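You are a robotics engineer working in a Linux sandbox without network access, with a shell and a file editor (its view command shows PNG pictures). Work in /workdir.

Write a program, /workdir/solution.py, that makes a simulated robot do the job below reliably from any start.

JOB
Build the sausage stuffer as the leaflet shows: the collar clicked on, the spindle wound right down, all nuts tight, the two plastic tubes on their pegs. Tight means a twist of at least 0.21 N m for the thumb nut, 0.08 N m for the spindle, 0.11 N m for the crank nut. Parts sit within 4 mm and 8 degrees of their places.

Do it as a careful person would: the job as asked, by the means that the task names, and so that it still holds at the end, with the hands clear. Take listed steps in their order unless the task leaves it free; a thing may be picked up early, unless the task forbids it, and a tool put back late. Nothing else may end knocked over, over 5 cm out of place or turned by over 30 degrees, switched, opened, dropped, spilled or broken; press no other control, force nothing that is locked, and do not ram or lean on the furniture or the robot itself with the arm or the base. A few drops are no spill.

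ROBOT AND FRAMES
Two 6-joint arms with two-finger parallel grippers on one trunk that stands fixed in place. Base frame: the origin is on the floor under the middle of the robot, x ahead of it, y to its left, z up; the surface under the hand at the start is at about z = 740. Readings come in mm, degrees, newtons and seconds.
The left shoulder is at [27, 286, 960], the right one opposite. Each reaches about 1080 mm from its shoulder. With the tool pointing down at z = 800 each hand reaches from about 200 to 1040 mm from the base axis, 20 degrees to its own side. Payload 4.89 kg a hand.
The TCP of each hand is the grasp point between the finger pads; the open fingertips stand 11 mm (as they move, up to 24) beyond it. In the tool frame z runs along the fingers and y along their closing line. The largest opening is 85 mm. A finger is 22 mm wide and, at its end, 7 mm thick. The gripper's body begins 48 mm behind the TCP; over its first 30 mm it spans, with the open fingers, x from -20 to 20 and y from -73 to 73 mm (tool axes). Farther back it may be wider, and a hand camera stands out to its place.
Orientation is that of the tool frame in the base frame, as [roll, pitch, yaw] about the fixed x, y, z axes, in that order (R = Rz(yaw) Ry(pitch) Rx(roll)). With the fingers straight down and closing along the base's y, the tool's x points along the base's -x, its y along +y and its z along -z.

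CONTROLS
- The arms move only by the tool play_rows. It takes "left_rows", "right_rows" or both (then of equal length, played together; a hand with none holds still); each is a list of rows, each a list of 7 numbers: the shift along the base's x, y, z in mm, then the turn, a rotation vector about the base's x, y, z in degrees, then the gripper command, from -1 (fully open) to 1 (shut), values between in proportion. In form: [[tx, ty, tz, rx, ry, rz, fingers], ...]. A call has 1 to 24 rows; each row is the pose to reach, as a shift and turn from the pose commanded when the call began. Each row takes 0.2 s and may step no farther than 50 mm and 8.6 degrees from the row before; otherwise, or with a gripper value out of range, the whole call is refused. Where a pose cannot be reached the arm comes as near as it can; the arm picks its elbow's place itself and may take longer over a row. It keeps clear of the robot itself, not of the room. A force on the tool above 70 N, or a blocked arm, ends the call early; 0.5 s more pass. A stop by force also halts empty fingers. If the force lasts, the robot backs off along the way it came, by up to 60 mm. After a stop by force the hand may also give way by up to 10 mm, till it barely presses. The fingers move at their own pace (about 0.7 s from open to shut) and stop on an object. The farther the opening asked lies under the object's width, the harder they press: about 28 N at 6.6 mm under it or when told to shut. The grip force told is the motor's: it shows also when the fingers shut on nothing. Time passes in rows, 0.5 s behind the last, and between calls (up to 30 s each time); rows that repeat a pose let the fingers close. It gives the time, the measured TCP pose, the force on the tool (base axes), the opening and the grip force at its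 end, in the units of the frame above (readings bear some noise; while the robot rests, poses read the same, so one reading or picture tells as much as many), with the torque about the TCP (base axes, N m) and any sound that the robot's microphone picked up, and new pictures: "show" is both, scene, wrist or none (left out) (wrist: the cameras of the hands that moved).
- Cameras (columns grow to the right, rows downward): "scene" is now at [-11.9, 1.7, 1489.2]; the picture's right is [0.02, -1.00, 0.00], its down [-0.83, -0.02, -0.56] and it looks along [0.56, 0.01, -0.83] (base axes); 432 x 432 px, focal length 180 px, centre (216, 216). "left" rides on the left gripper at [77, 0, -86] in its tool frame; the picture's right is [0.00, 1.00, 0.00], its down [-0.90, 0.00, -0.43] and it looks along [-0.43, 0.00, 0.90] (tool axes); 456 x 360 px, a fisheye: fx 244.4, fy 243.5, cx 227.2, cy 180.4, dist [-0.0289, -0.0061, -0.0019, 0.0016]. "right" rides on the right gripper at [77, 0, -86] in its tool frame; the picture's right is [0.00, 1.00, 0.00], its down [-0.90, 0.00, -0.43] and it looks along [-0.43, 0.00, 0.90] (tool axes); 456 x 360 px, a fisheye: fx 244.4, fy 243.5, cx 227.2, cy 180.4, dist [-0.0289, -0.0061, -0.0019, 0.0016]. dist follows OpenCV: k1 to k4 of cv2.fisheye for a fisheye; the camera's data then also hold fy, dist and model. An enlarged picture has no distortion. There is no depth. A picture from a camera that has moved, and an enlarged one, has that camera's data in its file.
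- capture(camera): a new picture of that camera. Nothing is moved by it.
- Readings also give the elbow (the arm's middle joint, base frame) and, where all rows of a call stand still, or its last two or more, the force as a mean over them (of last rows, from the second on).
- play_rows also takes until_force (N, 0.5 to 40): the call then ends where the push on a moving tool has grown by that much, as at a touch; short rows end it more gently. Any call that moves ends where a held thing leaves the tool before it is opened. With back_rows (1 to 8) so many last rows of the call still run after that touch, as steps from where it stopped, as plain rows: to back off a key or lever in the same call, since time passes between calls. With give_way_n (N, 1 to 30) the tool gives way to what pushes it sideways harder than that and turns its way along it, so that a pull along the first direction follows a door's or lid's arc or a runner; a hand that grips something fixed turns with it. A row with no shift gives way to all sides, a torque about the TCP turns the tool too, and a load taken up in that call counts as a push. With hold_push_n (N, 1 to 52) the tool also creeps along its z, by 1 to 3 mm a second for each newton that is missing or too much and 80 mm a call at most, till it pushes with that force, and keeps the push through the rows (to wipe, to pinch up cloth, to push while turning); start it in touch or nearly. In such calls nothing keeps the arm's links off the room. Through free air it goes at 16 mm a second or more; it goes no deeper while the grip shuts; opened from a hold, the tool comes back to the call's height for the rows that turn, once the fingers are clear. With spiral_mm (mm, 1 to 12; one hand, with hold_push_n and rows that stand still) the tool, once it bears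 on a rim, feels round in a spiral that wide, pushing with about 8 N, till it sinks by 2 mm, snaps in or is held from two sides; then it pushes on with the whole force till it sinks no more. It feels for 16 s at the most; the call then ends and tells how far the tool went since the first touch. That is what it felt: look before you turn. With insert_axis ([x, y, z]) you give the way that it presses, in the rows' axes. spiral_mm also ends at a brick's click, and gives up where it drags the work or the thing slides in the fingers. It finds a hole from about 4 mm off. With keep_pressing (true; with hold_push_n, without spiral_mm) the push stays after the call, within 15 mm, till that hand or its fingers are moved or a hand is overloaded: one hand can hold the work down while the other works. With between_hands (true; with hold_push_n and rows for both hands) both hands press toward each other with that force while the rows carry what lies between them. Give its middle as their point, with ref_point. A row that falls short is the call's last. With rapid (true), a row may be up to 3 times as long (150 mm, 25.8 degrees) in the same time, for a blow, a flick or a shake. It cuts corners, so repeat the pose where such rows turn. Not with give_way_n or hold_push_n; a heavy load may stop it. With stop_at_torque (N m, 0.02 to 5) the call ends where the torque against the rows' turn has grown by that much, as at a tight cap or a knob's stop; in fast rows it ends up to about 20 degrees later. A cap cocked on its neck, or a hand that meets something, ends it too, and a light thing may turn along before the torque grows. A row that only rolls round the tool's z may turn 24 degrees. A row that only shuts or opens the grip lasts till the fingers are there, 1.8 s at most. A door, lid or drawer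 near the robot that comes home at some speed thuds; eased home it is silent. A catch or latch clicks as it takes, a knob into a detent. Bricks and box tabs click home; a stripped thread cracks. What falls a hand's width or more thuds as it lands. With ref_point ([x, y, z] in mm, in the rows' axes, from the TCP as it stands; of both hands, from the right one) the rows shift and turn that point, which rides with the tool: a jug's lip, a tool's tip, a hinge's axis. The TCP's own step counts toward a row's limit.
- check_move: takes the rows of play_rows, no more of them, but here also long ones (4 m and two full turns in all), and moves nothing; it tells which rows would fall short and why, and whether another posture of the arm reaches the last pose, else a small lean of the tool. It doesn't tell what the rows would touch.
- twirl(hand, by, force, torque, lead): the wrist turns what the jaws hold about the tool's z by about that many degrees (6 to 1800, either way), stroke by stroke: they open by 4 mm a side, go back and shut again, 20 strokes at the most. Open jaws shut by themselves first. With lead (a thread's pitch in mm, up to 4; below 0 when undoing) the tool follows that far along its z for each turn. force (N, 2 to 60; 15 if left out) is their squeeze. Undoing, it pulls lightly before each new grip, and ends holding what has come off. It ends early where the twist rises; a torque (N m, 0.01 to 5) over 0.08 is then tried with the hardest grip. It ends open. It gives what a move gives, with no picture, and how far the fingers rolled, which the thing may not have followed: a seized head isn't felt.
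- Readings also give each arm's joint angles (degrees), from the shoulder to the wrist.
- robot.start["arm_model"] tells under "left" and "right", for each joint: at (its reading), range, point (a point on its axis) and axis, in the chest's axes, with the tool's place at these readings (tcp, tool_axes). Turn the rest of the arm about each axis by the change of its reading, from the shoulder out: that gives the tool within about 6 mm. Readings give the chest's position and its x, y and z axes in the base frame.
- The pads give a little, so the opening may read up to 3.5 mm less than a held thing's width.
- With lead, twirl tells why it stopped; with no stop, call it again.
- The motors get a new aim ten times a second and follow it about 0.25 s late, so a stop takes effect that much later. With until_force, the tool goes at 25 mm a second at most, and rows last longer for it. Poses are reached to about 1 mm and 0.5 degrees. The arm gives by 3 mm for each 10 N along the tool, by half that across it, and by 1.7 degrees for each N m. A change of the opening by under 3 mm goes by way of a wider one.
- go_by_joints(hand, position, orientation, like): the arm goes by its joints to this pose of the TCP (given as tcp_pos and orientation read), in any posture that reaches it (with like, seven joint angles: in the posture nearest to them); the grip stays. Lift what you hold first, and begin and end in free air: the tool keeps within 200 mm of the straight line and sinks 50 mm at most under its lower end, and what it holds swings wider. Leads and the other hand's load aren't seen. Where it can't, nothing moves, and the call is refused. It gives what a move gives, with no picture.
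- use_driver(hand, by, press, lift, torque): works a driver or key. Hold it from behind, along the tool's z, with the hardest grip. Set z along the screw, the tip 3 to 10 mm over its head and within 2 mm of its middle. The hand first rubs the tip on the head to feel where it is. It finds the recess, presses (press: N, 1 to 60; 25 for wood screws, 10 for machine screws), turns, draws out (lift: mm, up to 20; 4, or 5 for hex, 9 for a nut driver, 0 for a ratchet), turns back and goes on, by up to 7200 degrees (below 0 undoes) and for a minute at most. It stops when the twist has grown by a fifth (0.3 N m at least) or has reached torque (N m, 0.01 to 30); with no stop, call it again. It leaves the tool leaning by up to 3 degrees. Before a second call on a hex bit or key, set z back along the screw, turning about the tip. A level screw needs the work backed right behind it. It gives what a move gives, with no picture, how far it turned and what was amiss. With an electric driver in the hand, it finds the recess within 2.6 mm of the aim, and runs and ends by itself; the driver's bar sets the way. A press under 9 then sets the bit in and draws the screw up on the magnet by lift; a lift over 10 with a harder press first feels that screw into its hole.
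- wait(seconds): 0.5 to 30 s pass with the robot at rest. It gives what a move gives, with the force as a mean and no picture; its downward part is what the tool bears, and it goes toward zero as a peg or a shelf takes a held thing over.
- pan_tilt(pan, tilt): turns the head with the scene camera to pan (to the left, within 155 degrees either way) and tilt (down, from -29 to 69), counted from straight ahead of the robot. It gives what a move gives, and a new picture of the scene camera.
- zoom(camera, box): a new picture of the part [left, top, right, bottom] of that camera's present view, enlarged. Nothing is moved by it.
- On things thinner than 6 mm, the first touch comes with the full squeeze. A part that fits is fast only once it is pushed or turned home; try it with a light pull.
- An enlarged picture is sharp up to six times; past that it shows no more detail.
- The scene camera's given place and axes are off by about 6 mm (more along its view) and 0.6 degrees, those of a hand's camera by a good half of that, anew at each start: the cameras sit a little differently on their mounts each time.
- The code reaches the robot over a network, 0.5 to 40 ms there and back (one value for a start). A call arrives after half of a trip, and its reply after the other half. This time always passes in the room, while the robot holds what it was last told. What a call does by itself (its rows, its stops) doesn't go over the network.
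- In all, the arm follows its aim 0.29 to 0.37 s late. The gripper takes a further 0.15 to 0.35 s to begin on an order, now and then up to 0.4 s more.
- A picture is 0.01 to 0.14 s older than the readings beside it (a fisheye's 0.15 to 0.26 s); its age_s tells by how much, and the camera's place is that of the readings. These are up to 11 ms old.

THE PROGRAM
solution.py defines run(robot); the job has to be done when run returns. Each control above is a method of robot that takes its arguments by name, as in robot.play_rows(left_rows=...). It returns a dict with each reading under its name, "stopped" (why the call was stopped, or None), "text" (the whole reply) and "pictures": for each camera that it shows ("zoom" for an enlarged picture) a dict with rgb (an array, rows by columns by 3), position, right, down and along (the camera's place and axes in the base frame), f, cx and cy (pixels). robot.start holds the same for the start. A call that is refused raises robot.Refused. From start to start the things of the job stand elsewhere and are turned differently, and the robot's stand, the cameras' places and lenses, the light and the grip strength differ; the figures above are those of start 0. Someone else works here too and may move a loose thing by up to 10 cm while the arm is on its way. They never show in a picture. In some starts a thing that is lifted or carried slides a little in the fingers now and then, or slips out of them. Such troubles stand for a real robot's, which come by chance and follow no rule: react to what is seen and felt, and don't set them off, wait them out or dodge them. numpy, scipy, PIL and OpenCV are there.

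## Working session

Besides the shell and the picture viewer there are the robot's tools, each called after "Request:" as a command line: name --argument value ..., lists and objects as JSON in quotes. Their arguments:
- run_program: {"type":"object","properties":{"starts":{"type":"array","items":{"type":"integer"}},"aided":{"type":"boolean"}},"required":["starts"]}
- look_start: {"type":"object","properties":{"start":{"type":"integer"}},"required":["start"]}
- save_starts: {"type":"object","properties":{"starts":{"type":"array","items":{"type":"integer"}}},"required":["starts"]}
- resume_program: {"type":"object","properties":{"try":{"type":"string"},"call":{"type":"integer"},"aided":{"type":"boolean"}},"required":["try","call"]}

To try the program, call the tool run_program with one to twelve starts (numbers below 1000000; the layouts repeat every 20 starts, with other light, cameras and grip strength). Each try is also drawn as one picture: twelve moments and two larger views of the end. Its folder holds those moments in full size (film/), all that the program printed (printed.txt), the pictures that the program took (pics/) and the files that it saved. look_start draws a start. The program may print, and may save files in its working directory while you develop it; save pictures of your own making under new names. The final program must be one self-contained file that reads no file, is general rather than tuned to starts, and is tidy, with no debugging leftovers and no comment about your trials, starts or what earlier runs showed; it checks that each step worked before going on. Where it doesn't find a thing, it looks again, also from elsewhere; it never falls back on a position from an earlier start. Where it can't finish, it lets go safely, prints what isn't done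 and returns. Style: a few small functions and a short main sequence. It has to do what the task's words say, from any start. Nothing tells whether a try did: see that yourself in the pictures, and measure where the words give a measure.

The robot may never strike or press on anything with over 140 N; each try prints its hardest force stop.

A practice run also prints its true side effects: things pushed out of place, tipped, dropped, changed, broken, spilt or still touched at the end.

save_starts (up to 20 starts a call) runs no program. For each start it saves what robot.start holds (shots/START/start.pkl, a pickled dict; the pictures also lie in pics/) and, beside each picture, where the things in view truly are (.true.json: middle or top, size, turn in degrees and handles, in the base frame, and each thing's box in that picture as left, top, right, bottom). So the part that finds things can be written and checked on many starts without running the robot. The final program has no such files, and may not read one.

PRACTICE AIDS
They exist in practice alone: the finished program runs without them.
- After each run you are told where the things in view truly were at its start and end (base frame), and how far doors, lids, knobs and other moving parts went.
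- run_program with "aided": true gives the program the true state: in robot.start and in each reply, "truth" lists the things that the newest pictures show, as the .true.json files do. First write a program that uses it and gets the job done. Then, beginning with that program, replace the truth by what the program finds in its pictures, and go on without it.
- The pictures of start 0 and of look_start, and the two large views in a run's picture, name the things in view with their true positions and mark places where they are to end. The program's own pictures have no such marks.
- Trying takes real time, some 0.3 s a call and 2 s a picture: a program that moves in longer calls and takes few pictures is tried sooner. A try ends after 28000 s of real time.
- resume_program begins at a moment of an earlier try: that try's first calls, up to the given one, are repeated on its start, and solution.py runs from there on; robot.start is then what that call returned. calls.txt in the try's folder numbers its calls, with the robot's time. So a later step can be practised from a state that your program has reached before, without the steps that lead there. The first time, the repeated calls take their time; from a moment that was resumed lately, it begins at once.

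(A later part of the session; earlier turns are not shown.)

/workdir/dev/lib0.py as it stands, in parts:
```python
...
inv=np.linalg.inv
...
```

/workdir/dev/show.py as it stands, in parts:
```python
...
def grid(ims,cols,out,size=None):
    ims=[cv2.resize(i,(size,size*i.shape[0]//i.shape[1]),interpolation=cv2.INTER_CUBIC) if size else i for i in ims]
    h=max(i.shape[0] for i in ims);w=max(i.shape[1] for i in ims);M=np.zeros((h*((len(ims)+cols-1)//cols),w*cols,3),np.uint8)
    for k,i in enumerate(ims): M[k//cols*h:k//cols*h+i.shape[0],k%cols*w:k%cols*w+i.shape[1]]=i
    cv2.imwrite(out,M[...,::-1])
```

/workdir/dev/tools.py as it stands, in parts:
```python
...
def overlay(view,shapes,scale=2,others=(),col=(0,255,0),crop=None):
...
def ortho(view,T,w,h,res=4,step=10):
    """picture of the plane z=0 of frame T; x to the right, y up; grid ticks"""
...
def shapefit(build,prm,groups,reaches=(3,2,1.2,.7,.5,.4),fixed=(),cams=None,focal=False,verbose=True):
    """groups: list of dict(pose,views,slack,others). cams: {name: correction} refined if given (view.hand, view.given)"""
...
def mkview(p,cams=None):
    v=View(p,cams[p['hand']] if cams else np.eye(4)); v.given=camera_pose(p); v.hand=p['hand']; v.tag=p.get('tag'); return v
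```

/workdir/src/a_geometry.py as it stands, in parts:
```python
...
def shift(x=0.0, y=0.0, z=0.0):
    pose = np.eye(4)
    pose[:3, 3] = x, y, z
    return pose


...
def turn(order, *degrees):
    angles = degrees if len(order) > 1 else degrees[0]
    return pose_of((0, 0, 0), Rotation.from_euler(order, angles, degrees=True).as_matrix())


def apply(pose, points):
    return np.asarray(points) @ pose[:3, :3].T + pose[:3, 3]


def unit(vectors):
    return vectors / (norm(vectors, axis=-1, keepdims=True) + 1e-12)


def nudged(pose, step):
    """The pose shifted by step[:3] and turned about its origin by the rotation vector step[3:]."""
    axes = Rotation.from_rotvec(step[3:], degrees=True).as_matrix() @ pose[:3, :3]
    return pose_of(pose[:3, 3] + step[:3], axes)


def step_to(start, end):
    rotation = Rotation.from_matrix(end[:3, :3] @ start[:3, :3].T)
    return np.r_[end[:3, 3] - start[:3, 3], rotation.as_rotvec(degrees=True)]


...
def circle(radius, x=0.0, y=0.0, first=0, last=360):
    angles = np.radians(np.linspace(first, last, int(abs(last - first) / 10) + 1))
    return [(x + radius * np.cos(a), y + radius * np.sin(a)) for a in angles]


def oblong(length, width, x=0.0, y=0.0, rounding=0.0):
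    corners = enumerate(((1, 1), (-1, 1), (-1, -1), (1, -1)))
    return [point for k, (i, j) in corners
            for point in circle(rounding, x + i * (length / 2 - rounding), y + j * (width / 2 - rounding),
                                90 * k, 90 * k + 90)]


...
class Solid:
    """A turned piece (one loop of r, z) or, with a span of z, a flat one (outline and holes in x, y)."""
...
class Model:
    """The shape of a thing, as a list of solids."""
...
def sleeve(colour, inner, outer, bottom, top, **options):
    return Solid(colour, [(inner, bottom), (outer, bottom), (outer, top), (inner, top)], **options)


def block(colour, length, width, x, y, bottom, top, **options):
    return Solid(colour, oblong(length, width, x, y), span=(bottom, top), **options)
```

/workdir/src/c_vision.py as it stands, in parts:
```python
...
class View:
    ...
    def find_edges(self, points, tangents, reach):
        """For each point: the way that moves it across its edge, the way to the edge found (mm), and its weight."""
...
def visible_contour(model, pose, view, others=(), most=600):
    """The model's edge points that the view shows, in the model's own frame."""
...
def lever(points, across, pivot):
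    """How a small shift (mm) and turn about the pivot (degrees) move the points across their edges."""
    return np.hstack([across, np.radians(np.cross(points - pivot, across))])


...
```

View /workdir/v/a.png

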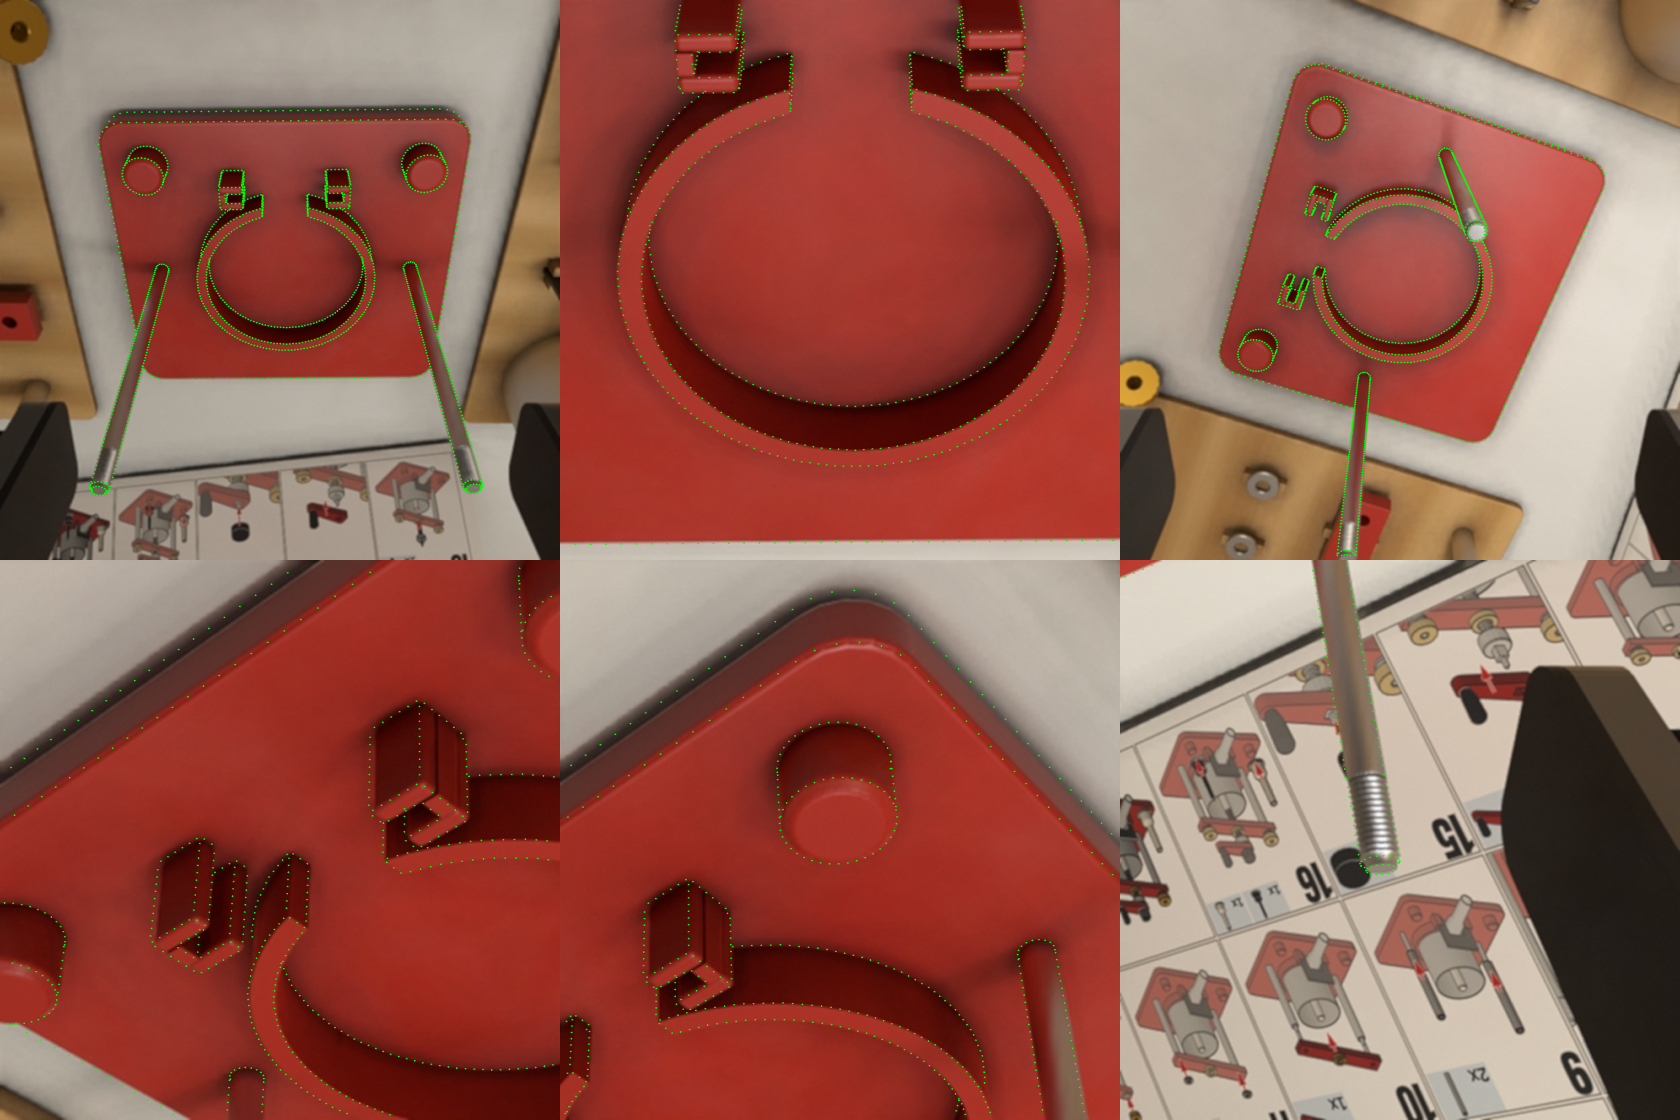

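```bash
cd /workdir; cat > dev/shapes.py <<'EOF'
V9=pickle.load(open('runs/009_start2/views.pkl','rb'))
cams=pickle.load(open('dev/cams2.pkl','rb'))
FS={'left':1.0,'right':1.0}
def views(*tags):
    out=[mkview(p,cams) for p in V9 if p['tag'] in tags]
    for v in out: v.f*=FS[v.hand]
    return out
ALONG=turn('y',-90)
ON=[30,30,.001,.001,.001,30]
def barrel(R,r,H,F,sz,sr,sl,si): return Model(Solid('steel',[(0,0),(R,0),(R,H),(r,H),(r,F),(0,F)]),Solid('steel',[(si,44),(sr,44),(sr,sl-2),(sr-1,sl),(si,sl)],at=shift(z=sz)@ALONG))
def tubeb(fr,ft,cr,cz,nz,nr,ni,H): return Model(Solid('steel',[(11,0),(fr,0),(fr,ft),(cr,ft),(cr,cz),(nr,nz),(nr,H),(ni,H),(ni,nz),(11,cz-1)]))
def fork(W,H,T,w,h): return Model(Solid('black',[(-W,0),(-w,0),(-w,h),(w,h),(w,0),(W,0),(W,H),(-W,H)],span=(-T,T),at=turn('xyz',90,0,90)))
def piston(R,h,r,h2,s,H,c): return Model(rod('white',(R,0),(R,h),(r,h),(r,h2),(s,h2),(s,H-c),(s-c,H)))
def plate(R,h,r,i,H): return Model(Solid('steel',[(i,0),(R,0),(R,h),(r,h),(r,H),(i,H)]))
def ring(i,o,H): return Model(sleeve('x',i,o,0,H))
def bridge(L,W,H,y,hr,bi,bo,bz): return Model(Solid('red',oblong(W,L),circle(hr,0,y),circle(hr,0,-y),circle(bi+1),span=(0,H)),sleeve('brass',bi,bo,H-10,bz))
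def crank(b,w,rd,e,er,H,q,hx,r0,r1,z1,c,HH):
    out=circle(rd,-b+rd,w-rd,90,180)+circle(rd,-b+rd,rd-w,180,270)+[(8,-w)]+circle(er,e,0,-87,87)+[(8,w)]
    return Model(Solid('red',out,oblong(2*q,2*q),span=(0,H)),rod('black',(r0,H),(r1,z1),(r1-c*.3,HH-c*.35),(r1-c,HH),at=shift(hx)))
def spindle(r,h0,R,h1,q,h2,s,H,yaw): return Model(rod('steel',(r,0),(r,h0),(R,h0),(R,h1)),Solid('steel',oblong(2*q,2*q),span=(h1,h2),at=turn('z',yaw)),rod('steel',(s,h2),(s,H)))
def cap(R,h,r,H): return Model(rod('black',(R,0),(R,h),(r,H)))
JOBS={
'barrel':(barrel,dict(R=45,r=42.8,H=85,F=3,sz=18,sr=10,sl=72,si=8),shift(597.5,171,748),ON,('barrel','fork')),
'steel':(tubeb,dict(fr=17.5,ft=3,cr=13,cz=24,nz=34,nr=10,ni=9,H=85),shift(437,141,766)@ALONG,FREE,('steel',)),
'fork':(fork,dict(W=29.5,H=58,T=2,w=14.5,h=33),shift(505,161,748),ON,('fork',)),
'piston':(piston,dict(R=41,h=6,r=32.5,h2=15,s=8,H=92,c=1.5),shift(597,321,748),ON,('piston',)),
'plate':(plate,dict(R=39,h=3,r=14,i=9,H=18),shift(493,321,756),ON,('plate',)),
'collar':(ring,dict(i=8.6,o=13,H=14),shift(483,248,748),ON,('collar',)),
'seal':(ring,dict(i=33,o=41,H=9),shift(323,317,751)@turn('y',-14),FREE,('seal',)),
'spacer':(ring,dict(i=5,o=8,H=125),shift(610,-254,748),ON,('spacer',)),
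'washer':(ring,dict(i=5,o=11,H=3),shift(465,-254,756),ON,('washer',)),
'bridge':(bridge,dict(L=176,W=30,H=14,y=75,hr=5,bi=7.5,bo=13,bz=19),shift(535,-269,756),ON,('bridge',)),
'white':(tubeb,dict(fr=17.5,ft=3,cr=13,cz=24,nz=34,nr=7.5,ni=6.3,H=85),shift(582,-391,748),ON,('white','black')),
'black':(tubeb,dict(fr=17.5,ft=3,cr=13,cz=24,nz=34,nr=5,ni=4,H=85),shift(644,-419,748),ON,('black',)),
}
EOF
cat dev/shapes.py - <<'EOF' | ./py.sh
ims=[]
for k,(b,prm,T,sl,tags) in JOBS.items():
    vs=views(*tags); T,_=fit(b(**prm),T,vs,slack=np.array(sl),reaches=(3,2))
    g=dict(pose=T,views=vs,slack=sl); print(k,end=' ')
    prm,m=shapefit(b,prm,[g],reaches=(2,1.2,.7,.5,.4))
    ims+=[overlay(v,[(m,g['pose'])],crop=1.1) for v in (vs[0],vs[-1 if k!='barrel' else -2])]
grid(ims,6,'v/a.png',300)
EOF
```

```text
barrel R=45.29 r=43.41 H=84.01 F=1.27 sz=17.83 sr=11.03 sl=72.27 si=8.34 support 0.49
   [598.27 170.89 748.  ] rpy [ 0.   -0.   -0.05]
steel fr=17.84 ft=2.99 cr=13.85 cz=23.13? nz=33.92? nr=10.07 ni=8.49 H=86.03 support 0.58
   [436.42 140.58 763.8 ] rpy [-59.4  -87.49  59.34]
fork W=29.56 H=56.54 T=1.83 w=14.98 h=33.05 support 0.75
   [505.33 160.84 748.  ] rpy [-0.    0.    0.15]
piston R=41.35 h=6.73 r=33.25 h2=14.28 s=7.86 H=90.84 c=0.70 support 0.44
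   [597.9  321.39 748.  ] rpy [-0.    0.    3.54]
plate R=38.98 h=0.93 r=14.01 i=9.12 H=16.29 support 0.55
   [493.39 321.14 756.  ] rpy [-0.    0.    0.82]
collar i=8.47 o=13.59 H=12.06 support 0.66
   [483.04 248.59 748.  ] rpy [-0.   0.   0.1]
seal i=33.96 o=41.46 H=7.84 support 0.68
   [322.85 317.16 750.07] rpy [  0.06 -14.76  -0.36]
spacer i=4.85 o=7.96 H=124.42 support 0.66
   [ 610.7  -253.58  748.  ] rpy [0.   0.   0.05]
washer i=5.13 o=10.50 H=2.58 support 0.70
   [ 464.32 -253.62  756.  ] rpy [ 0.    0.   -0.12]
bridge L=176.89 W=30.11 H=10.80 y=74.48 hr=4.62 bi=7.97 bo=13.46 bz=18.41 support 0.69
   [ 535.02 -268.59  756.  ] rpy [ 0.   -0.    0.04]
white fr=18.11 ft=2.14 cr=13.93 cz=22.15? nz=32.29? nr=7.41 ni=5.93 H=84.61 support 0.59
   [ 582.2  -391.47  748.  ] rpy [ 0.    0.   -0.29]
black fr=18.12 ft=1.93 cr=13.84 cz=22.15 nz=30.77? nr=5.04 ni=3.70 H=84.54 support 0.53
   [ 644.74 -419.69  748.  ] rpy [-0.    0.    0.11]
```

View /workdir/v/a.png

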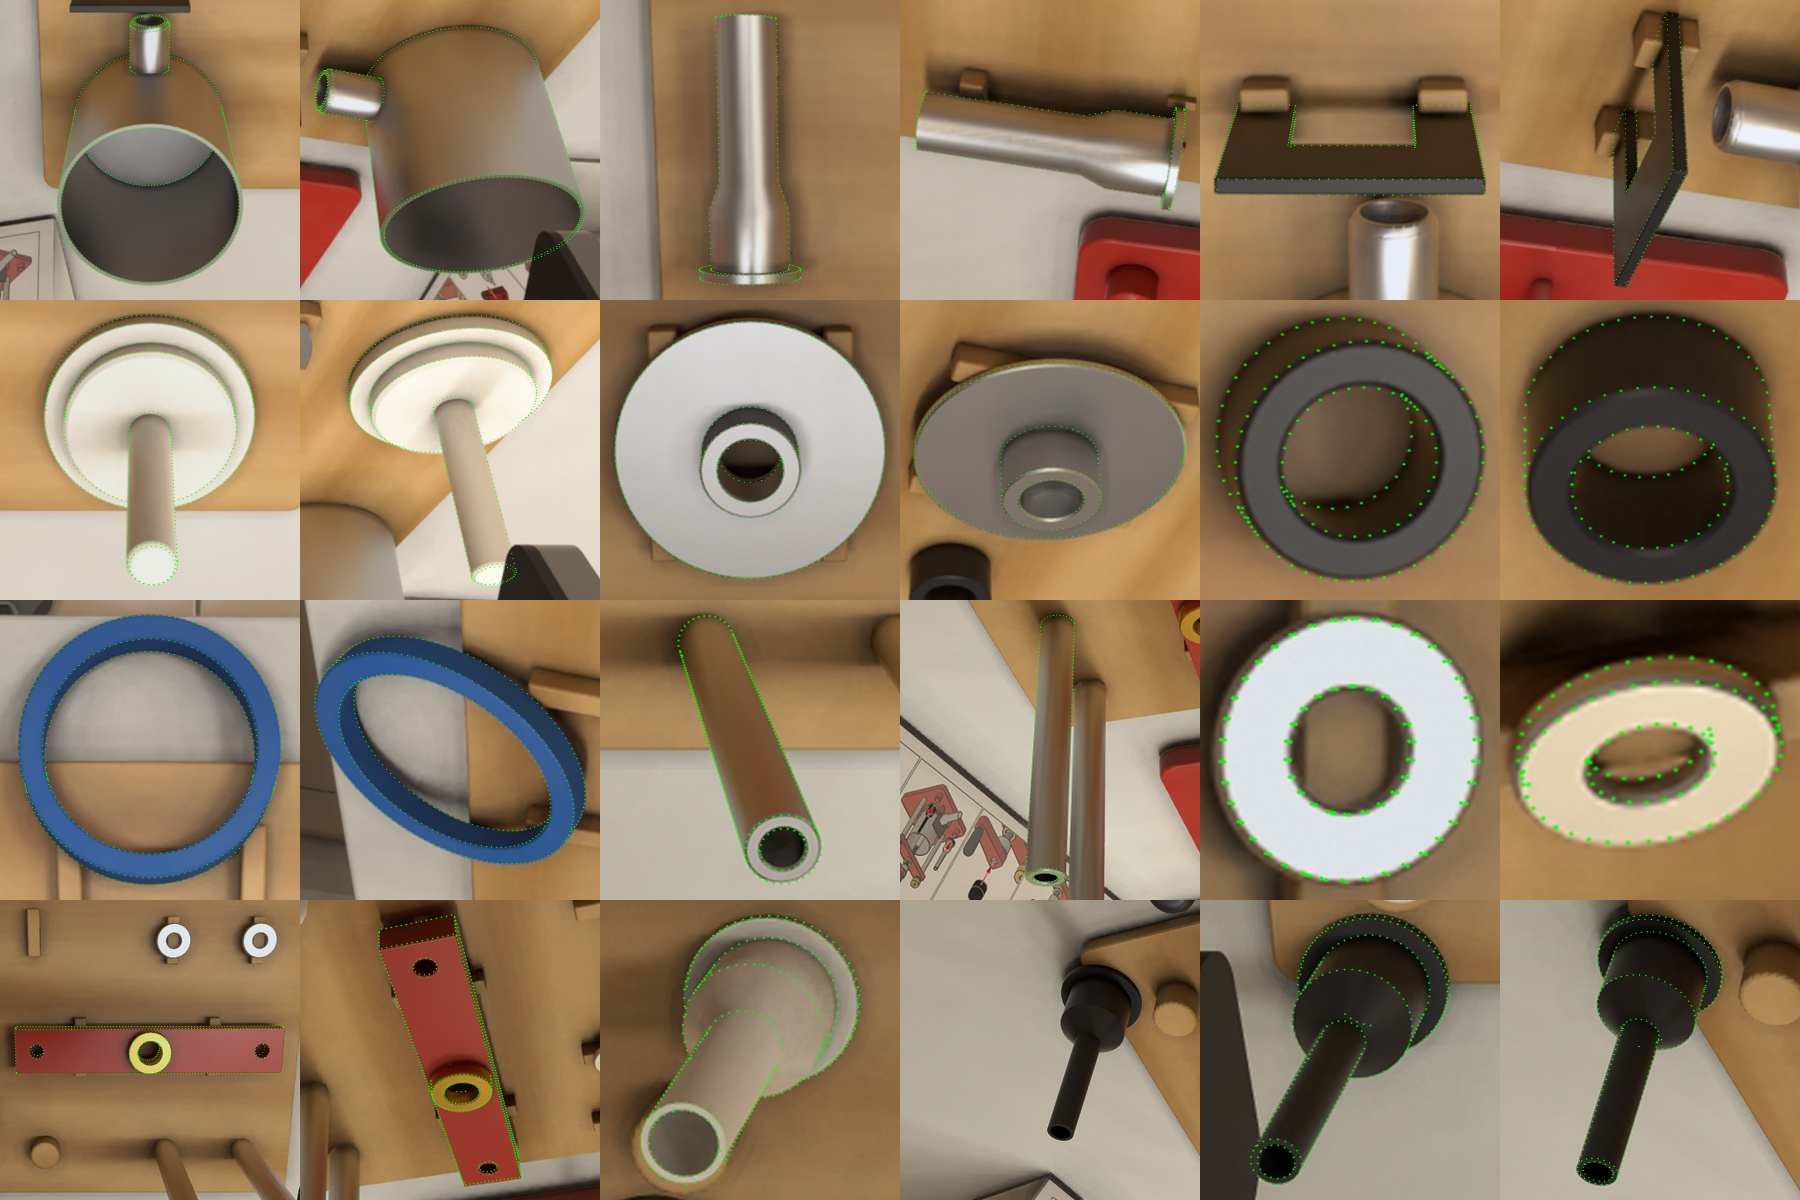

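```bash
cd /workdir; cat dev/shapes.py - <<'EOF' | ./py.sh
import copy
for k,(b,prm,T,sl,tags) in JOBS.items():
    if k in('seal','steel'): continue
    vs=views(*tags); sl=[30,30,30,.001,.001,30]; T,_=fit(b(**prm),T@shift(z=-1),vs,slack=np.array(sl),reaches=(2,))
    g=dict(pose=T,views=vs,slack=sl); print(k,end=' ')
    prm,m=shapefit(b,prm,[g],reaches=(1.5,1.,.7,.5,.4),fixed=('bz',) if k=='bridge' else ('H',))
ims=[]
J2={
'crank':(crank,dict(b=13,w=13,rd=5,e=60,er=10,H=12,q=5.3,hx=60,r0=7,r1=9,z1=40,c=3.5,HH=46),[shift(517,-463,746)@turn('z',-9)@turn('x',a) for a in (19,)],FREE,('crank',)),
'spindle':(spindle,dict(r=7,h0=62,R=15,h1=74,q=5,h2=85,s=3,H=98,yaw=0),[shift(x,y,740)@turn('z',a) for x in (450,456,462,468) for y in (-520,-514,-508,-502) for a in (0,30,60)],ON,('spindle',)),
'thumb':(ring,dict(i=4.3,o=15,H=11),[shift(x,y,748)@turn('y',a) for x in (334,340,346) for y in (-330,-324,-318) for a in (0,-20)],FREE,('thumb',)),
'cranknut':(cap,dict(R=13,h=14,r=11,H=16),[shift(x,y,748)@turn('y',a) for x in (331,337,343) for y in (-403,-397,-391) for a in (0,-20)],FREE,('cranknut',)),
}
for k,(b,prm,Ts,sl,tags) in J2.items():
    vs=views(*tags); m=b(**prm); T,s=max((fit(m,T,vs,slack=np.array(sl),reaches=(5,3,2,1)) for T in Ts),key=lambda r:r[1])
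    g=dict(pose=T,views=vs,slack=sl); print(k,end=' ')
    prm,m=shapefit(b,prm,[g],reaches=(3,2,1.2,.7,.5,.4),fixed=('yaw',))
    ims+=[overlay(v,[(m,g['pose'])],crop=1.2) for v in vs]
grid(ims,6,'v/a.png',300)
EOF
```

```text
barrel R=45.39 r=43.42 F=2.44 sz=17.98 sr=10.54 sl=71.91 si=8.84 support 0.47
   [598.15 170.94 746.98] rpy [0.   0.   0.45]
fork W=29.57 T=1.82 w=14.99 h=34.49 support 0.74
   [505.34 160.84 746.53] rpy [0.   0.   0.13]
piston R=41.29 h=7.69 r=33.29 h2=15.25 s=7.88 c=0.97 support 0.49
   [598.02 321.3  746.94] rpy [-0.    0.    0.23]
plate R=38.91 h=2.60 r=13.97 i=9.07 support 0.54
   [493.18 321.2  754.57] rpy [-0.    0.   -0.09]
collar i=8.65 o=13.40 support 0.66
   [483.24 248.54 746.07] rpy [-0.   -0.    0.01]
spacer i=4.69 o=8.00 support 0.68
   [ 610.68 -253.6   746.76] rpy [ 0.    0.   -0.18]
washer i=5.15 o=10.50 support 0.69
   [ 464.32 -253.6   755.63] rpy [ 0.    0.   -0.23]
bridge L=176.88 W=30.03 H=11.44 y=74.51 hr=4.63 bi=7.96 bo=13.47 support 0.72
   [ 535.09 -268.55  755.28] rpy [-0.   -0.    0.04]
white fr=18.14 ft=2.59 cr=13.95 cz=22.53? nz=32.59? nr=7.41 ni=5.93 support 0.60
   [ 582.19 -391.46  747.58] rpy [0.   0.   0.78]
black fr=18.06 ft=2.57 cr=13.85 cz=22.85 nz=31.41 nr=5.07 ni=5.07 support 0.51
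   [ 644.81 -419.69  747.26] rpy [0.   0.   0.39]
crank b=13.81 w=13.45 rd=4.94? e=59.86? er=9.64 H=11.91 q=5.70 hx=59.23 r0=6.82 r1=9.32 z1=40.13? c=2.64? HH=45.39? support 0.35
   [ 522.17 -456.69  739.95] rpy [20.1  -0.46 -8.12]
spindle r=6.84 h0=60.90 R=14.73 h1=75.01 q=4.73 h2=86.66 s=2.71 H=97.85? support 0.43
   [ 452.64 -504.48  740.  ] rpy [-0.    0.   31.75]
thumb i=4.73 o=14.80 H=9.86? support 0.53
   [ 334.25 -320.43  752.67] rpy [-0.03 -1.25 -0.65]
cranknut R=12.95 h=14.44? r=10.98 H=16.10? support 0.57
   [ 332.79 -396.    747.17] rpy [-1.22 -1.03 -6.45]
```

View /workdir/v/a.png

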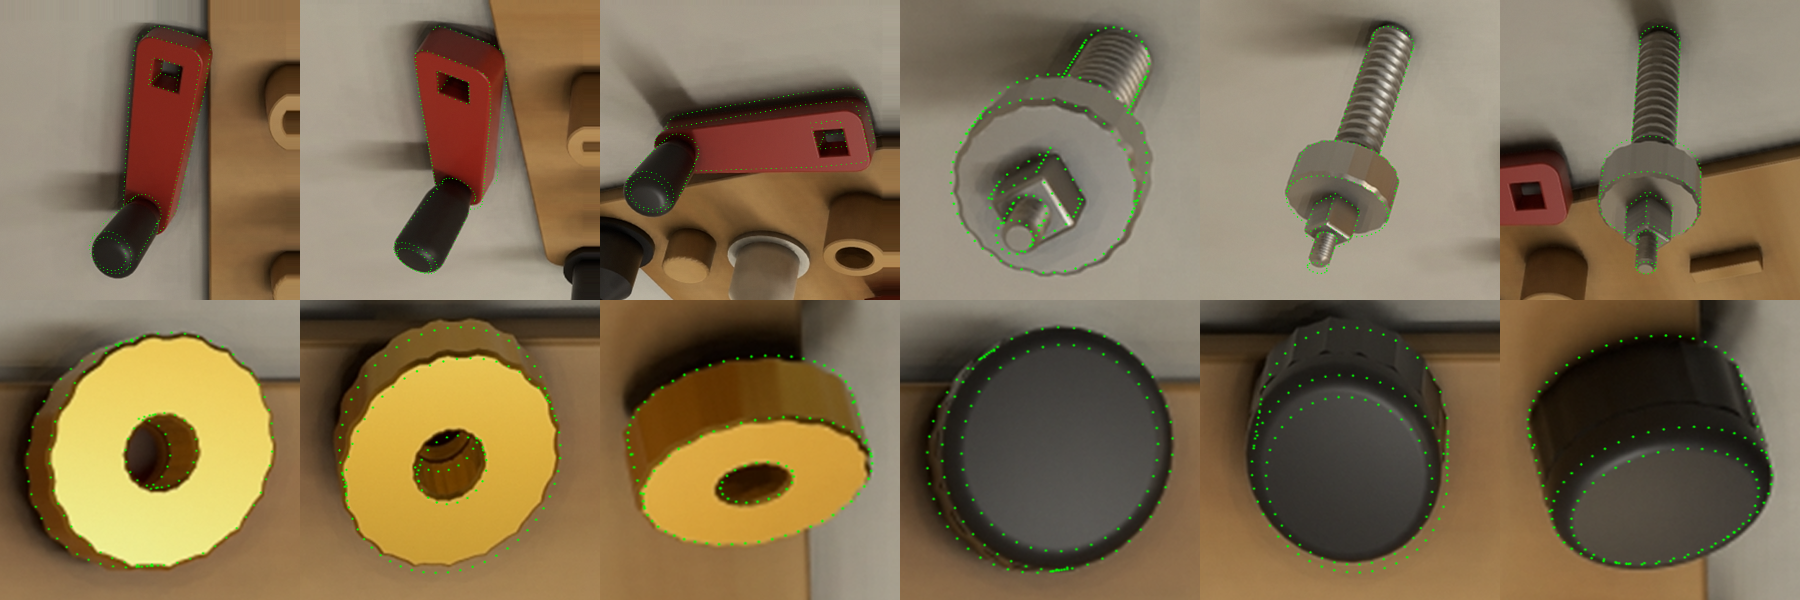

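```bash
cd /workdir; cat dev/shapes.py - <<'EOF' | ./py.sh
ims=[]
def cap2(R,h,R2,h2,r,H): return Model(rod('black',(R,0),(R,h),(R2,h),(R2,h2),(r,H)))
J2={
'crank':(crank,[dict(b=13,w=13.5,rd=5,e=60,er=10,H=12,q=5.6,hx=60,r0=7,r1=9,z1=42,c=3,HH=46)],[shift(x,y,z)@turn('z',-9)@turn('x',19) for x in (519,522) for y in (-460,-463,-466) for z in (740,743)],FREE,('crank',)),
'thumb':(ring,[dict(i=4.5,o=14.7,H=H) for H in (12,14)],[shift(x,y,747.5) for x in (331,334,337) for y in (-320.5,)],[30,30,.3,.01,.01,30],('thumb',)),
'cranknut':(cap,[dict(R=12.8,h=H-2,r=11,H=H) for H in (16,18,20)],[shift(x,y,747.5) for x in (330,333,336) for y in (-396,)],[30,30,.3,.01,.01,30],('cranknut',)),
}
for k,(b,prms,Ts,sl,tags) in J2.items():
    vs=views(*tags); T,s,prm=max(((*fit(b(**prm),T,vs,slack=np.array(sl),reaches=(3,2,1,.6)),prm) for T in Ts for prm in prms),key=lambda r:r[1])
    g=dict(pose=T,views=vs,slack=sl); print(k,end=' ')
    prm,m=shapefit(b,prm,[g],reaches=(1.2,.7,.5,.4))
    ims+=[overlay(v,[(m,g['pose'])],crop=1.2) for v in vs[1:]]
grid(ims,6,'v/b.png',280)
l=views('lboard')[0]; r=views('rboard')[0]
grid([ortho(l,shift(470,245,755),(-200,200),(-170,170),2,20),ortho(r,shift(480,-320,755.5),(-200,200),(-190,190),2,20)],2,'v/a.png')
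import json
c=json.load(open('runs/003_start0/pics/001_zoom.json')); d=json.load(open('runs/004_start0/pics/004_zoom.json')); e=json.load(open('runs/004_start0/pics/005_zoom.json'))
def ray(c,u,v): return np.array(c['position']),unit(np.array(c['along'])+np.array(c['right'])*(u-c['cx'])/c['f']+np.array(c['down'])*(v-c['cy'])/c['f'])
def onz(c,u,v,z): p,d=ray(c,u,v); return p+d*(z-p[2])/d[2]
A,B=onz(c,41/1.5,490/1.5,741),onz(c,532/1.5,550/1.5,741); print(A,B,norm(A-B),onz(d,77,70,741),onz(e,398,155,741))
from scipy.optimize import least_squares
ex=unit(np.cross(A-B,UP))
def f(x):
    w=x[0]*(ex*np.cos(x[1])+UP*np.sin(x[1])); out=[]
    for P,(u,v) in ((A,(41/1.5,110/1.5)),(B,(609/1.5,161/1.5))):
        p,d=ray(c,u,v); out+=list(np.cross(P+w-p,d))
    return out
s=least_squares(f,[297,1]); print(s.x[0],np.degrees(s.x[1]),s.cost)
EOF
```

```text
crank b=13.21? w=13.64 rd=4.99? e=59.19? er=10.51 H=11.81? q=5.17 hx=59.60? r0=6.65 r1=9.30 z1=42.24? c=3.42? HH=45.75? support 0.34
   [ 520.85 -457.98  740.2 ] rpy [16.17  0.41 -9.  ]
thumb i=4.85 o=14.65 H=14.52? support 0.51
   [ 334.18 -320.37  748.13] rpy [-0.   -0.    0.45]
cranknut R=12.92 h=14.22? r=10.92 H=16.12? support 0.57
   [ 332.58 -395.67  747.16] rpy [-0.   -0.    1.62]
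[682.38 183.77 741.  ] [ 624.56 -232.17  741.  ] 419.9353883607824 [ 619.08 -248.58  741.  ] [665.53 173.53 741.  ]
296.3435898629836 60.481072128864696 4.338145700652218
```

View /workdir/v/a.png

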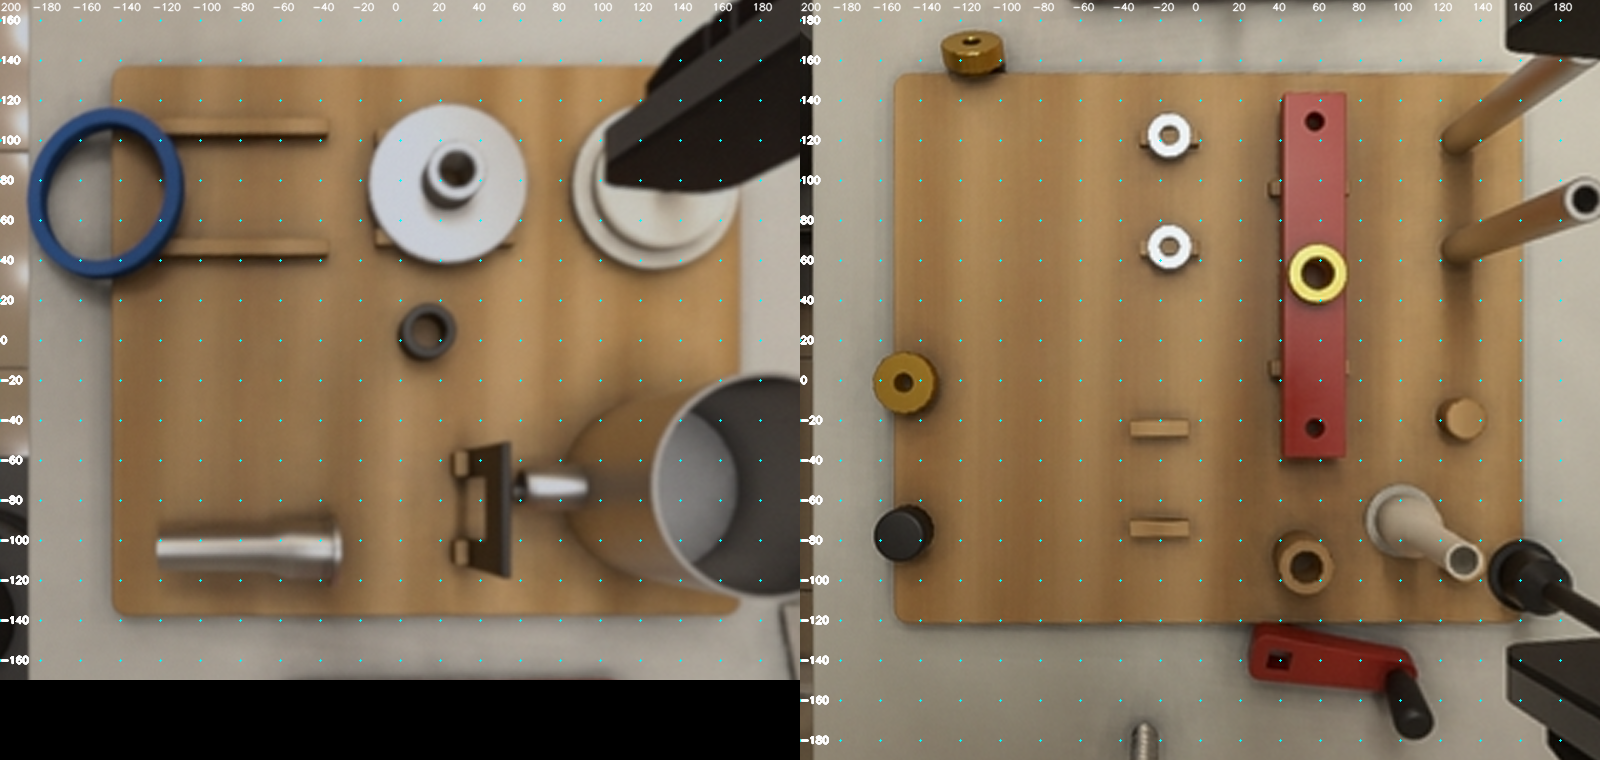

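View /workdir/v/b.png

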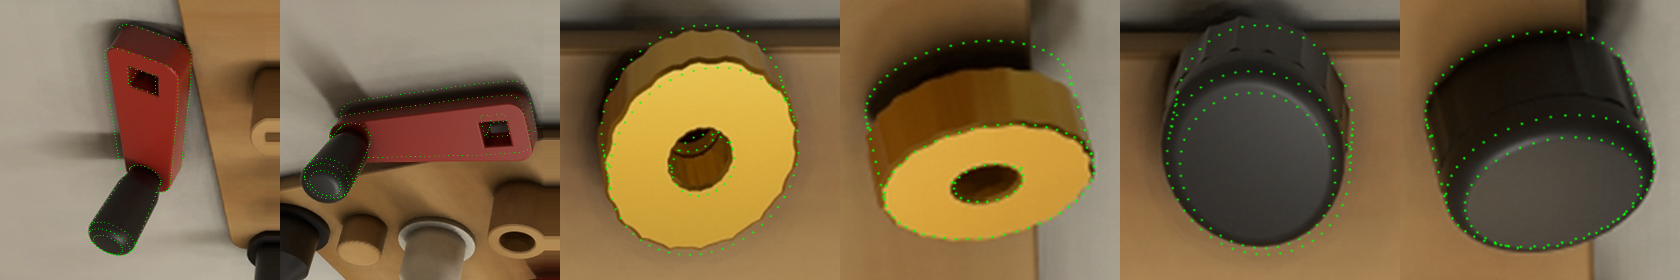

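```bash
cd /workdir; cat > src/b_parts.py <<'EOF'


# ---------------------------------------------------------------- the things of the job

DECK = 16.0
ROD_Y = 74.9
SIDES = (1, -1)
SPOUTWARD = turn("y", -90)


def tube(colour, radius):
    return Model(Solid(colour, [(11.3, 0), (18, 0), (18, 2.8), (13.9, 2.8), (13.9, 23), (radius, 33), (radius, 85),
                                (radius - 1.45, 85), (radius - 1.45, 33), (11.3, 22)]))


def guide(side):
    return [(x, side * y) for x, y in ((-64.8, 22.3), (-64.8, 34.2), (-51.9, 34.2), (-51.9, 22.3), (-55.4, 22.3),
                                       (-55.4, 31.1), (-60.9, 31.1), (-60.9, 22.3))]


def board(length, width, *holders):
    return Model(Solid("wood", oblong(length, width, rounding=8), span=(0, 8), spacing=4), *holders)


def rail(length, x, y):
    return block("wood", length, 8, x, y, 8, 16, spacing=3)


BASE = Model(
    Solid("red", oblong(185, 197.3, rounding=14), span=(1, DECK), spacing=4),
    Solid("red", circle(51.7, first=-166.1, last=166.1) + circle(46.55, first=164.6, last=-164.6), span=(DECK, 32)),
    *(Solid("red", guide(side), span=(DECK, 36.1)) for side in SIDES),
    *(rod("red", (10.65, DECK), (10.65, 30.9), at=shift(-68.8, 73.9 * side)) for side in SIDES),
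    *(rod("steel", (3.9, DECK), (3.9, 171), (2.95, 172.4), at=shift(0, ROD_Y * side)) for side in SIDES))
BARREL = Model(Solid("steel", [(0, 0), (45.4, 0), (45.4, 85), (43.4, 85), (43.4, 2.5), (0, 2.5)], spacing=3),
               Solid("steel", [(8.6, 44), (10.6, 44), (10.6, 70), (9.7, 72), (8.6, 72)], at=shift(z=18) @ SPOUTWARD))
STEEL_TUBE, WHITE_TUBE, BLACK_TUBE = tube("steel", 10), tube("white", 7.45), tube("black", 5.05)
FORK = Model(Solid("black", [(-29.6, 0), (-15, 0), (-15, 34.5), (15, 34.5), (15, 0), (29.6, 0), (29.6, 58),
                             (-29.6, 58)], span=(-1.85, 1.85), at=turn("xyz", 90, 0, 90)))
PISTON = Model(rod("white", (41.3, 0), (41.3, 7.7), (33.3, 7.7), (33.3, 15.3), (7.9, 15.3), (7.9, 91), (6.9, 92)))
SEAL = Model(sleeve("blue", 34, 41.5, 0, 7.9))
PLATE = Model(Solid("steel", [(9.1, 0), (39, 0), (39, 2.7), (14, 2.7), (14, 18), (9.1, 18)]))
COLLAR = Model(sleeve("black", 8.6, 13.5, 0, 13.6))
SPACER = Model(sleeve("steel", 4.75, 8, 0, 125))
BRIDGE = Model(Solid("red", oblong(30, 177), circle(9), *(circle(4.65, 0, ROD_Y * side) for side in SIDES),
                     span=(0, 11.6)),
               sleeve("brass", 8, 13.5, 1, 19))
WASHER = Model(sleeve("steel", 5.1, 10.6, 0, 2.9, spacing=1.2))
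THUMB_NUT = Model(sleeve("brass", 4.7, 14.8, 0, 10, spacing=1.5))
SPINDLE = Model(rod("steel", (6.85, 0), (6.85, 61.5), (14.75, 61.5), (14.75, 75.6)),
                Solid("steel", oblong(9.6, 9.6), span=(75.6, 87.3), spacing=1),
                rod("steel", (2.75, 87.3), (2.75, 98.4), spacing=1.2))
CRANK = Model(Solid("red", circle(5, -8, 8.5, 90, 180) + circle(5, -8, -8.5, 180, 270) + [(8, -13.5)]
                    + circle(10, 60, 0, -87, 87) + [(8, 13.5)], oblong(11, 11), span=(0, 12)),
              rod("black", (6.8, 12), (9.3, 42), (8.3, 44.8), (6.2, 46), at=shift(59.5)))
CRANK_NUT = Model(rod("black", (12.95, 0), (12.95, 14.3), (11, 16.1), spacing=1.5))
EOF
cat dev/shapes.py - <<'EOF' | ./py.sh
V8=pickle.load(open('runs/008_start2/views.pkl','rb'))
def bundle(groups,hand,use):
    c=cams[hand].copy(); lens=np.zeros(4)
    allv={id(v):v for g in groups for v in g[2]}
    for v in allv.values(): v.f0,v.c0=v.f,v.centre.copy()
    n=6*len(groups)+10
    for reach in (2,1.5,1,.7,.5,.5,.4,.4):
        H=np.eye(n)*1e-2;b=np.zeros(n);W=[]
        for gi,g in enumerate(groups):
            m,T,vs=g; Wg=[]
            for v in vs:
                pts,tan=visible_contour(m,T,v)
                if len(pts)<8: continue
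                pts=apply(T,pts); ac,gap,w=v.find_edges(pts,tan@T[:3,:3].T,reach); J=np.zeros((len(pts),n)); Wg.append(w)
                J[:,6*gi:6*gi+6]=lever(pts,ac,T[:3,3]); J[:,-10:-4]=-lever(apply(inv(v.given),pts),ac@v.given[:3,:3],c[:3,3])
                L=apply(inv(v.pose),pts); nn=(ac@v.pose[:3,:3])[:,:2]
                if 'f' in use: J[:,-4]=.01*(L[:,:2]*nn).sum(1)
                if 'p' in use: J[:,-3:-1]=.01*nn*L[:,2:]
                H+=J.T*w@J/reach**2;b+=J.T@(w*gap)/reach**2
            W.append(np.concatenate(Wg).mean())
        st=np.linalg.solve(H,b)
        for gi,g in enumerate(groups): g[1]=nudged(g[1],st[6*gi:6*gi+6])
        c=nudged(c,st[-10:-4]); lens+=st[-4:]
        for v in allv.values(): v.pose=v.given@c; v.f=v.f0*(1+.01*lens[0]); v.centre=v.c0+v.f0*.01*lens[1:3]
    print(hand,use,step_to(np.eye(4),c),lens,np.array(W),np.mean(W)); return c,lens
out={}
for use in ('','f','fp'):
  for hand in ('left','right'):
    G=[[BASE,shift(500.9,-25.8,739)@turn('z',1.26),[mkview(p,cams) for p in V8 if p['hand']==hand]]]
    if hand=='left': G+=[[m,T,views(t)] for m,T,t in ((BARREL,shift(598.1,171,747),'barrel'),(FORK,shift(505.3,160.8,746.6),'fork'),(PISTON,shift(598,321.3,747),'piston'),(PLATE,shift(493.2,321.2,754.6),'plate'),(COLLAR,shift(483.2,248.5,746.3),'collar'),(SEAL,shift(322.9,317.2,750)@turn('y',-14.8),'seal'))]
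    else: G+=[[m,T,views(t)] for m,T,t in ((SPACER,shift(610.7,-253.6,747),'spacer'),(BRIDGE,shift(535,-268.5,755.3),'bridge'),(WASHER,shift(464.3,-253.6,755.5),'washer'),(WHITE_TUBE,shift(582.2,-391.5,747.5),'white'),(BLACK_TUBE,shift(644.8,-419.7,747.3),'black'),(CRANK,shift(521.5,-457,740)@turn('xyz',19,0,-9),'crank'),(SPINDLE,shift(452.6,-504.5,739.4)@turn('z',32),'spindle'),(THUMB_NUT,shift(334.2,-320.4,752.5),'thumb'),(CRANK_NUT,shift(332.7,-396,747.2),'cranknut'))]
    c,lens=bundle(G,hand,use)
    if use=='f':
        out[hand]=(c,1+.01*lens[0])
        for g in G: print('    ',PP(g[1]))
pickle.dump(out,open('dev/cams2f.pkl','wb'))
EOF
```

```text
left  [-2.68 -3.94 -3.66 -0.37  0.2  -0.39] [0. 0. 0. 0.] [0.67 0.47 0.75 0.48 0.59 0.71 0.7 ] 0.6248835829705014
right  [ -2.93   0.28 -12.98  -0.39  -0.12   0.09] [0. 0. 0. 0.] [0.71 0.68 0.72 0.71 0.55 0.56 0.34 0.41 0.52 0.54] 0.5733646757949213
left f [-2.69 -4.03 -1.51 -0.39  0.2  -0.34] [-0.61  0.    0.    0.  ] [0.67 0.48 0.75 0.47 0.58 0.71 0.73] 0.6277149501016801
     [500.91 -25.86 739.07] rpy [0.05 0.13 1.39]
     [598.59 171.21 747.37] rpy [ 0.01 -0.03  0.6 ]
     [505.21 160.81 746.72] rpy [-0.01  0.29  0.27]
     [598.55 321.62 746.98] rpy [-0.39 -0.29  0.  ]
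     [493.29 321.19 754.59] rpy [-0.69  0.03  0.  ]
     [482.9  248.71 746.51] rpy [-0.16  0.03 -0.  ]
     [322.43 316.73 750.34] rpy [ -0.11 -14.55  -0.  ]
right f [ -2.91   0.07 -10.35  -0.42  -0.12   0.08] [-0.7  0.   0.   0. ] [0.71 0.68 0.71 0.73 0.54 0.6  0.33 0.41 0.52 0.56] 0.5791860646177793
     [500.72 -25.67 738.97] rpy [0.02 0.11 1.32]
     [ 610.53 -253.29  746.79] rpy [-0.06  0.23 -0.  ]
     [ 534.88 -268.39  755.1 ] rpy [-0.01 -0.25  0.08]
     [ 463.83 -253.38  755.61] rpy [ 0.49  0.48 -0.  ]
     [ 582.12 -391.66  747.35] rpy [ 0.08  0.22 -0.  ]
     [ 644.83 -420.04  747.35] rpy [-0.06  0.27 -0.  ]
     [ 521.75 -456.67  739.74] rpy [20.33 -0.69 -8.26]
     [ 452.45 -505.17  739.41] rpy [-0.34  0.38 31.59]
     [ 333.65 -320.27  752.76] rpy [-0.02 -0.98  0.01]
     [ 332.25 -395.85  747.04] rpy [-1.17 -0.73  0.  ]
left fp [-2.58 -3.99 -1.84 -0.38 -0.07 -0.24] [-0.52 -0.46  0.    0.  ] [0.68 0.5  0.74 0.48 0.58 0.71 0.76] 0.6354329687355535
right fp [ -2.95   0.15 -10.44  -0.73   0.02   0.04] [-0.68  0.23  0.57  0.  ] [0.71 0.66 0.71 0.75 0.54 0.6  0.34 0.42 0.54 0.52] 0.5794873385110542
```

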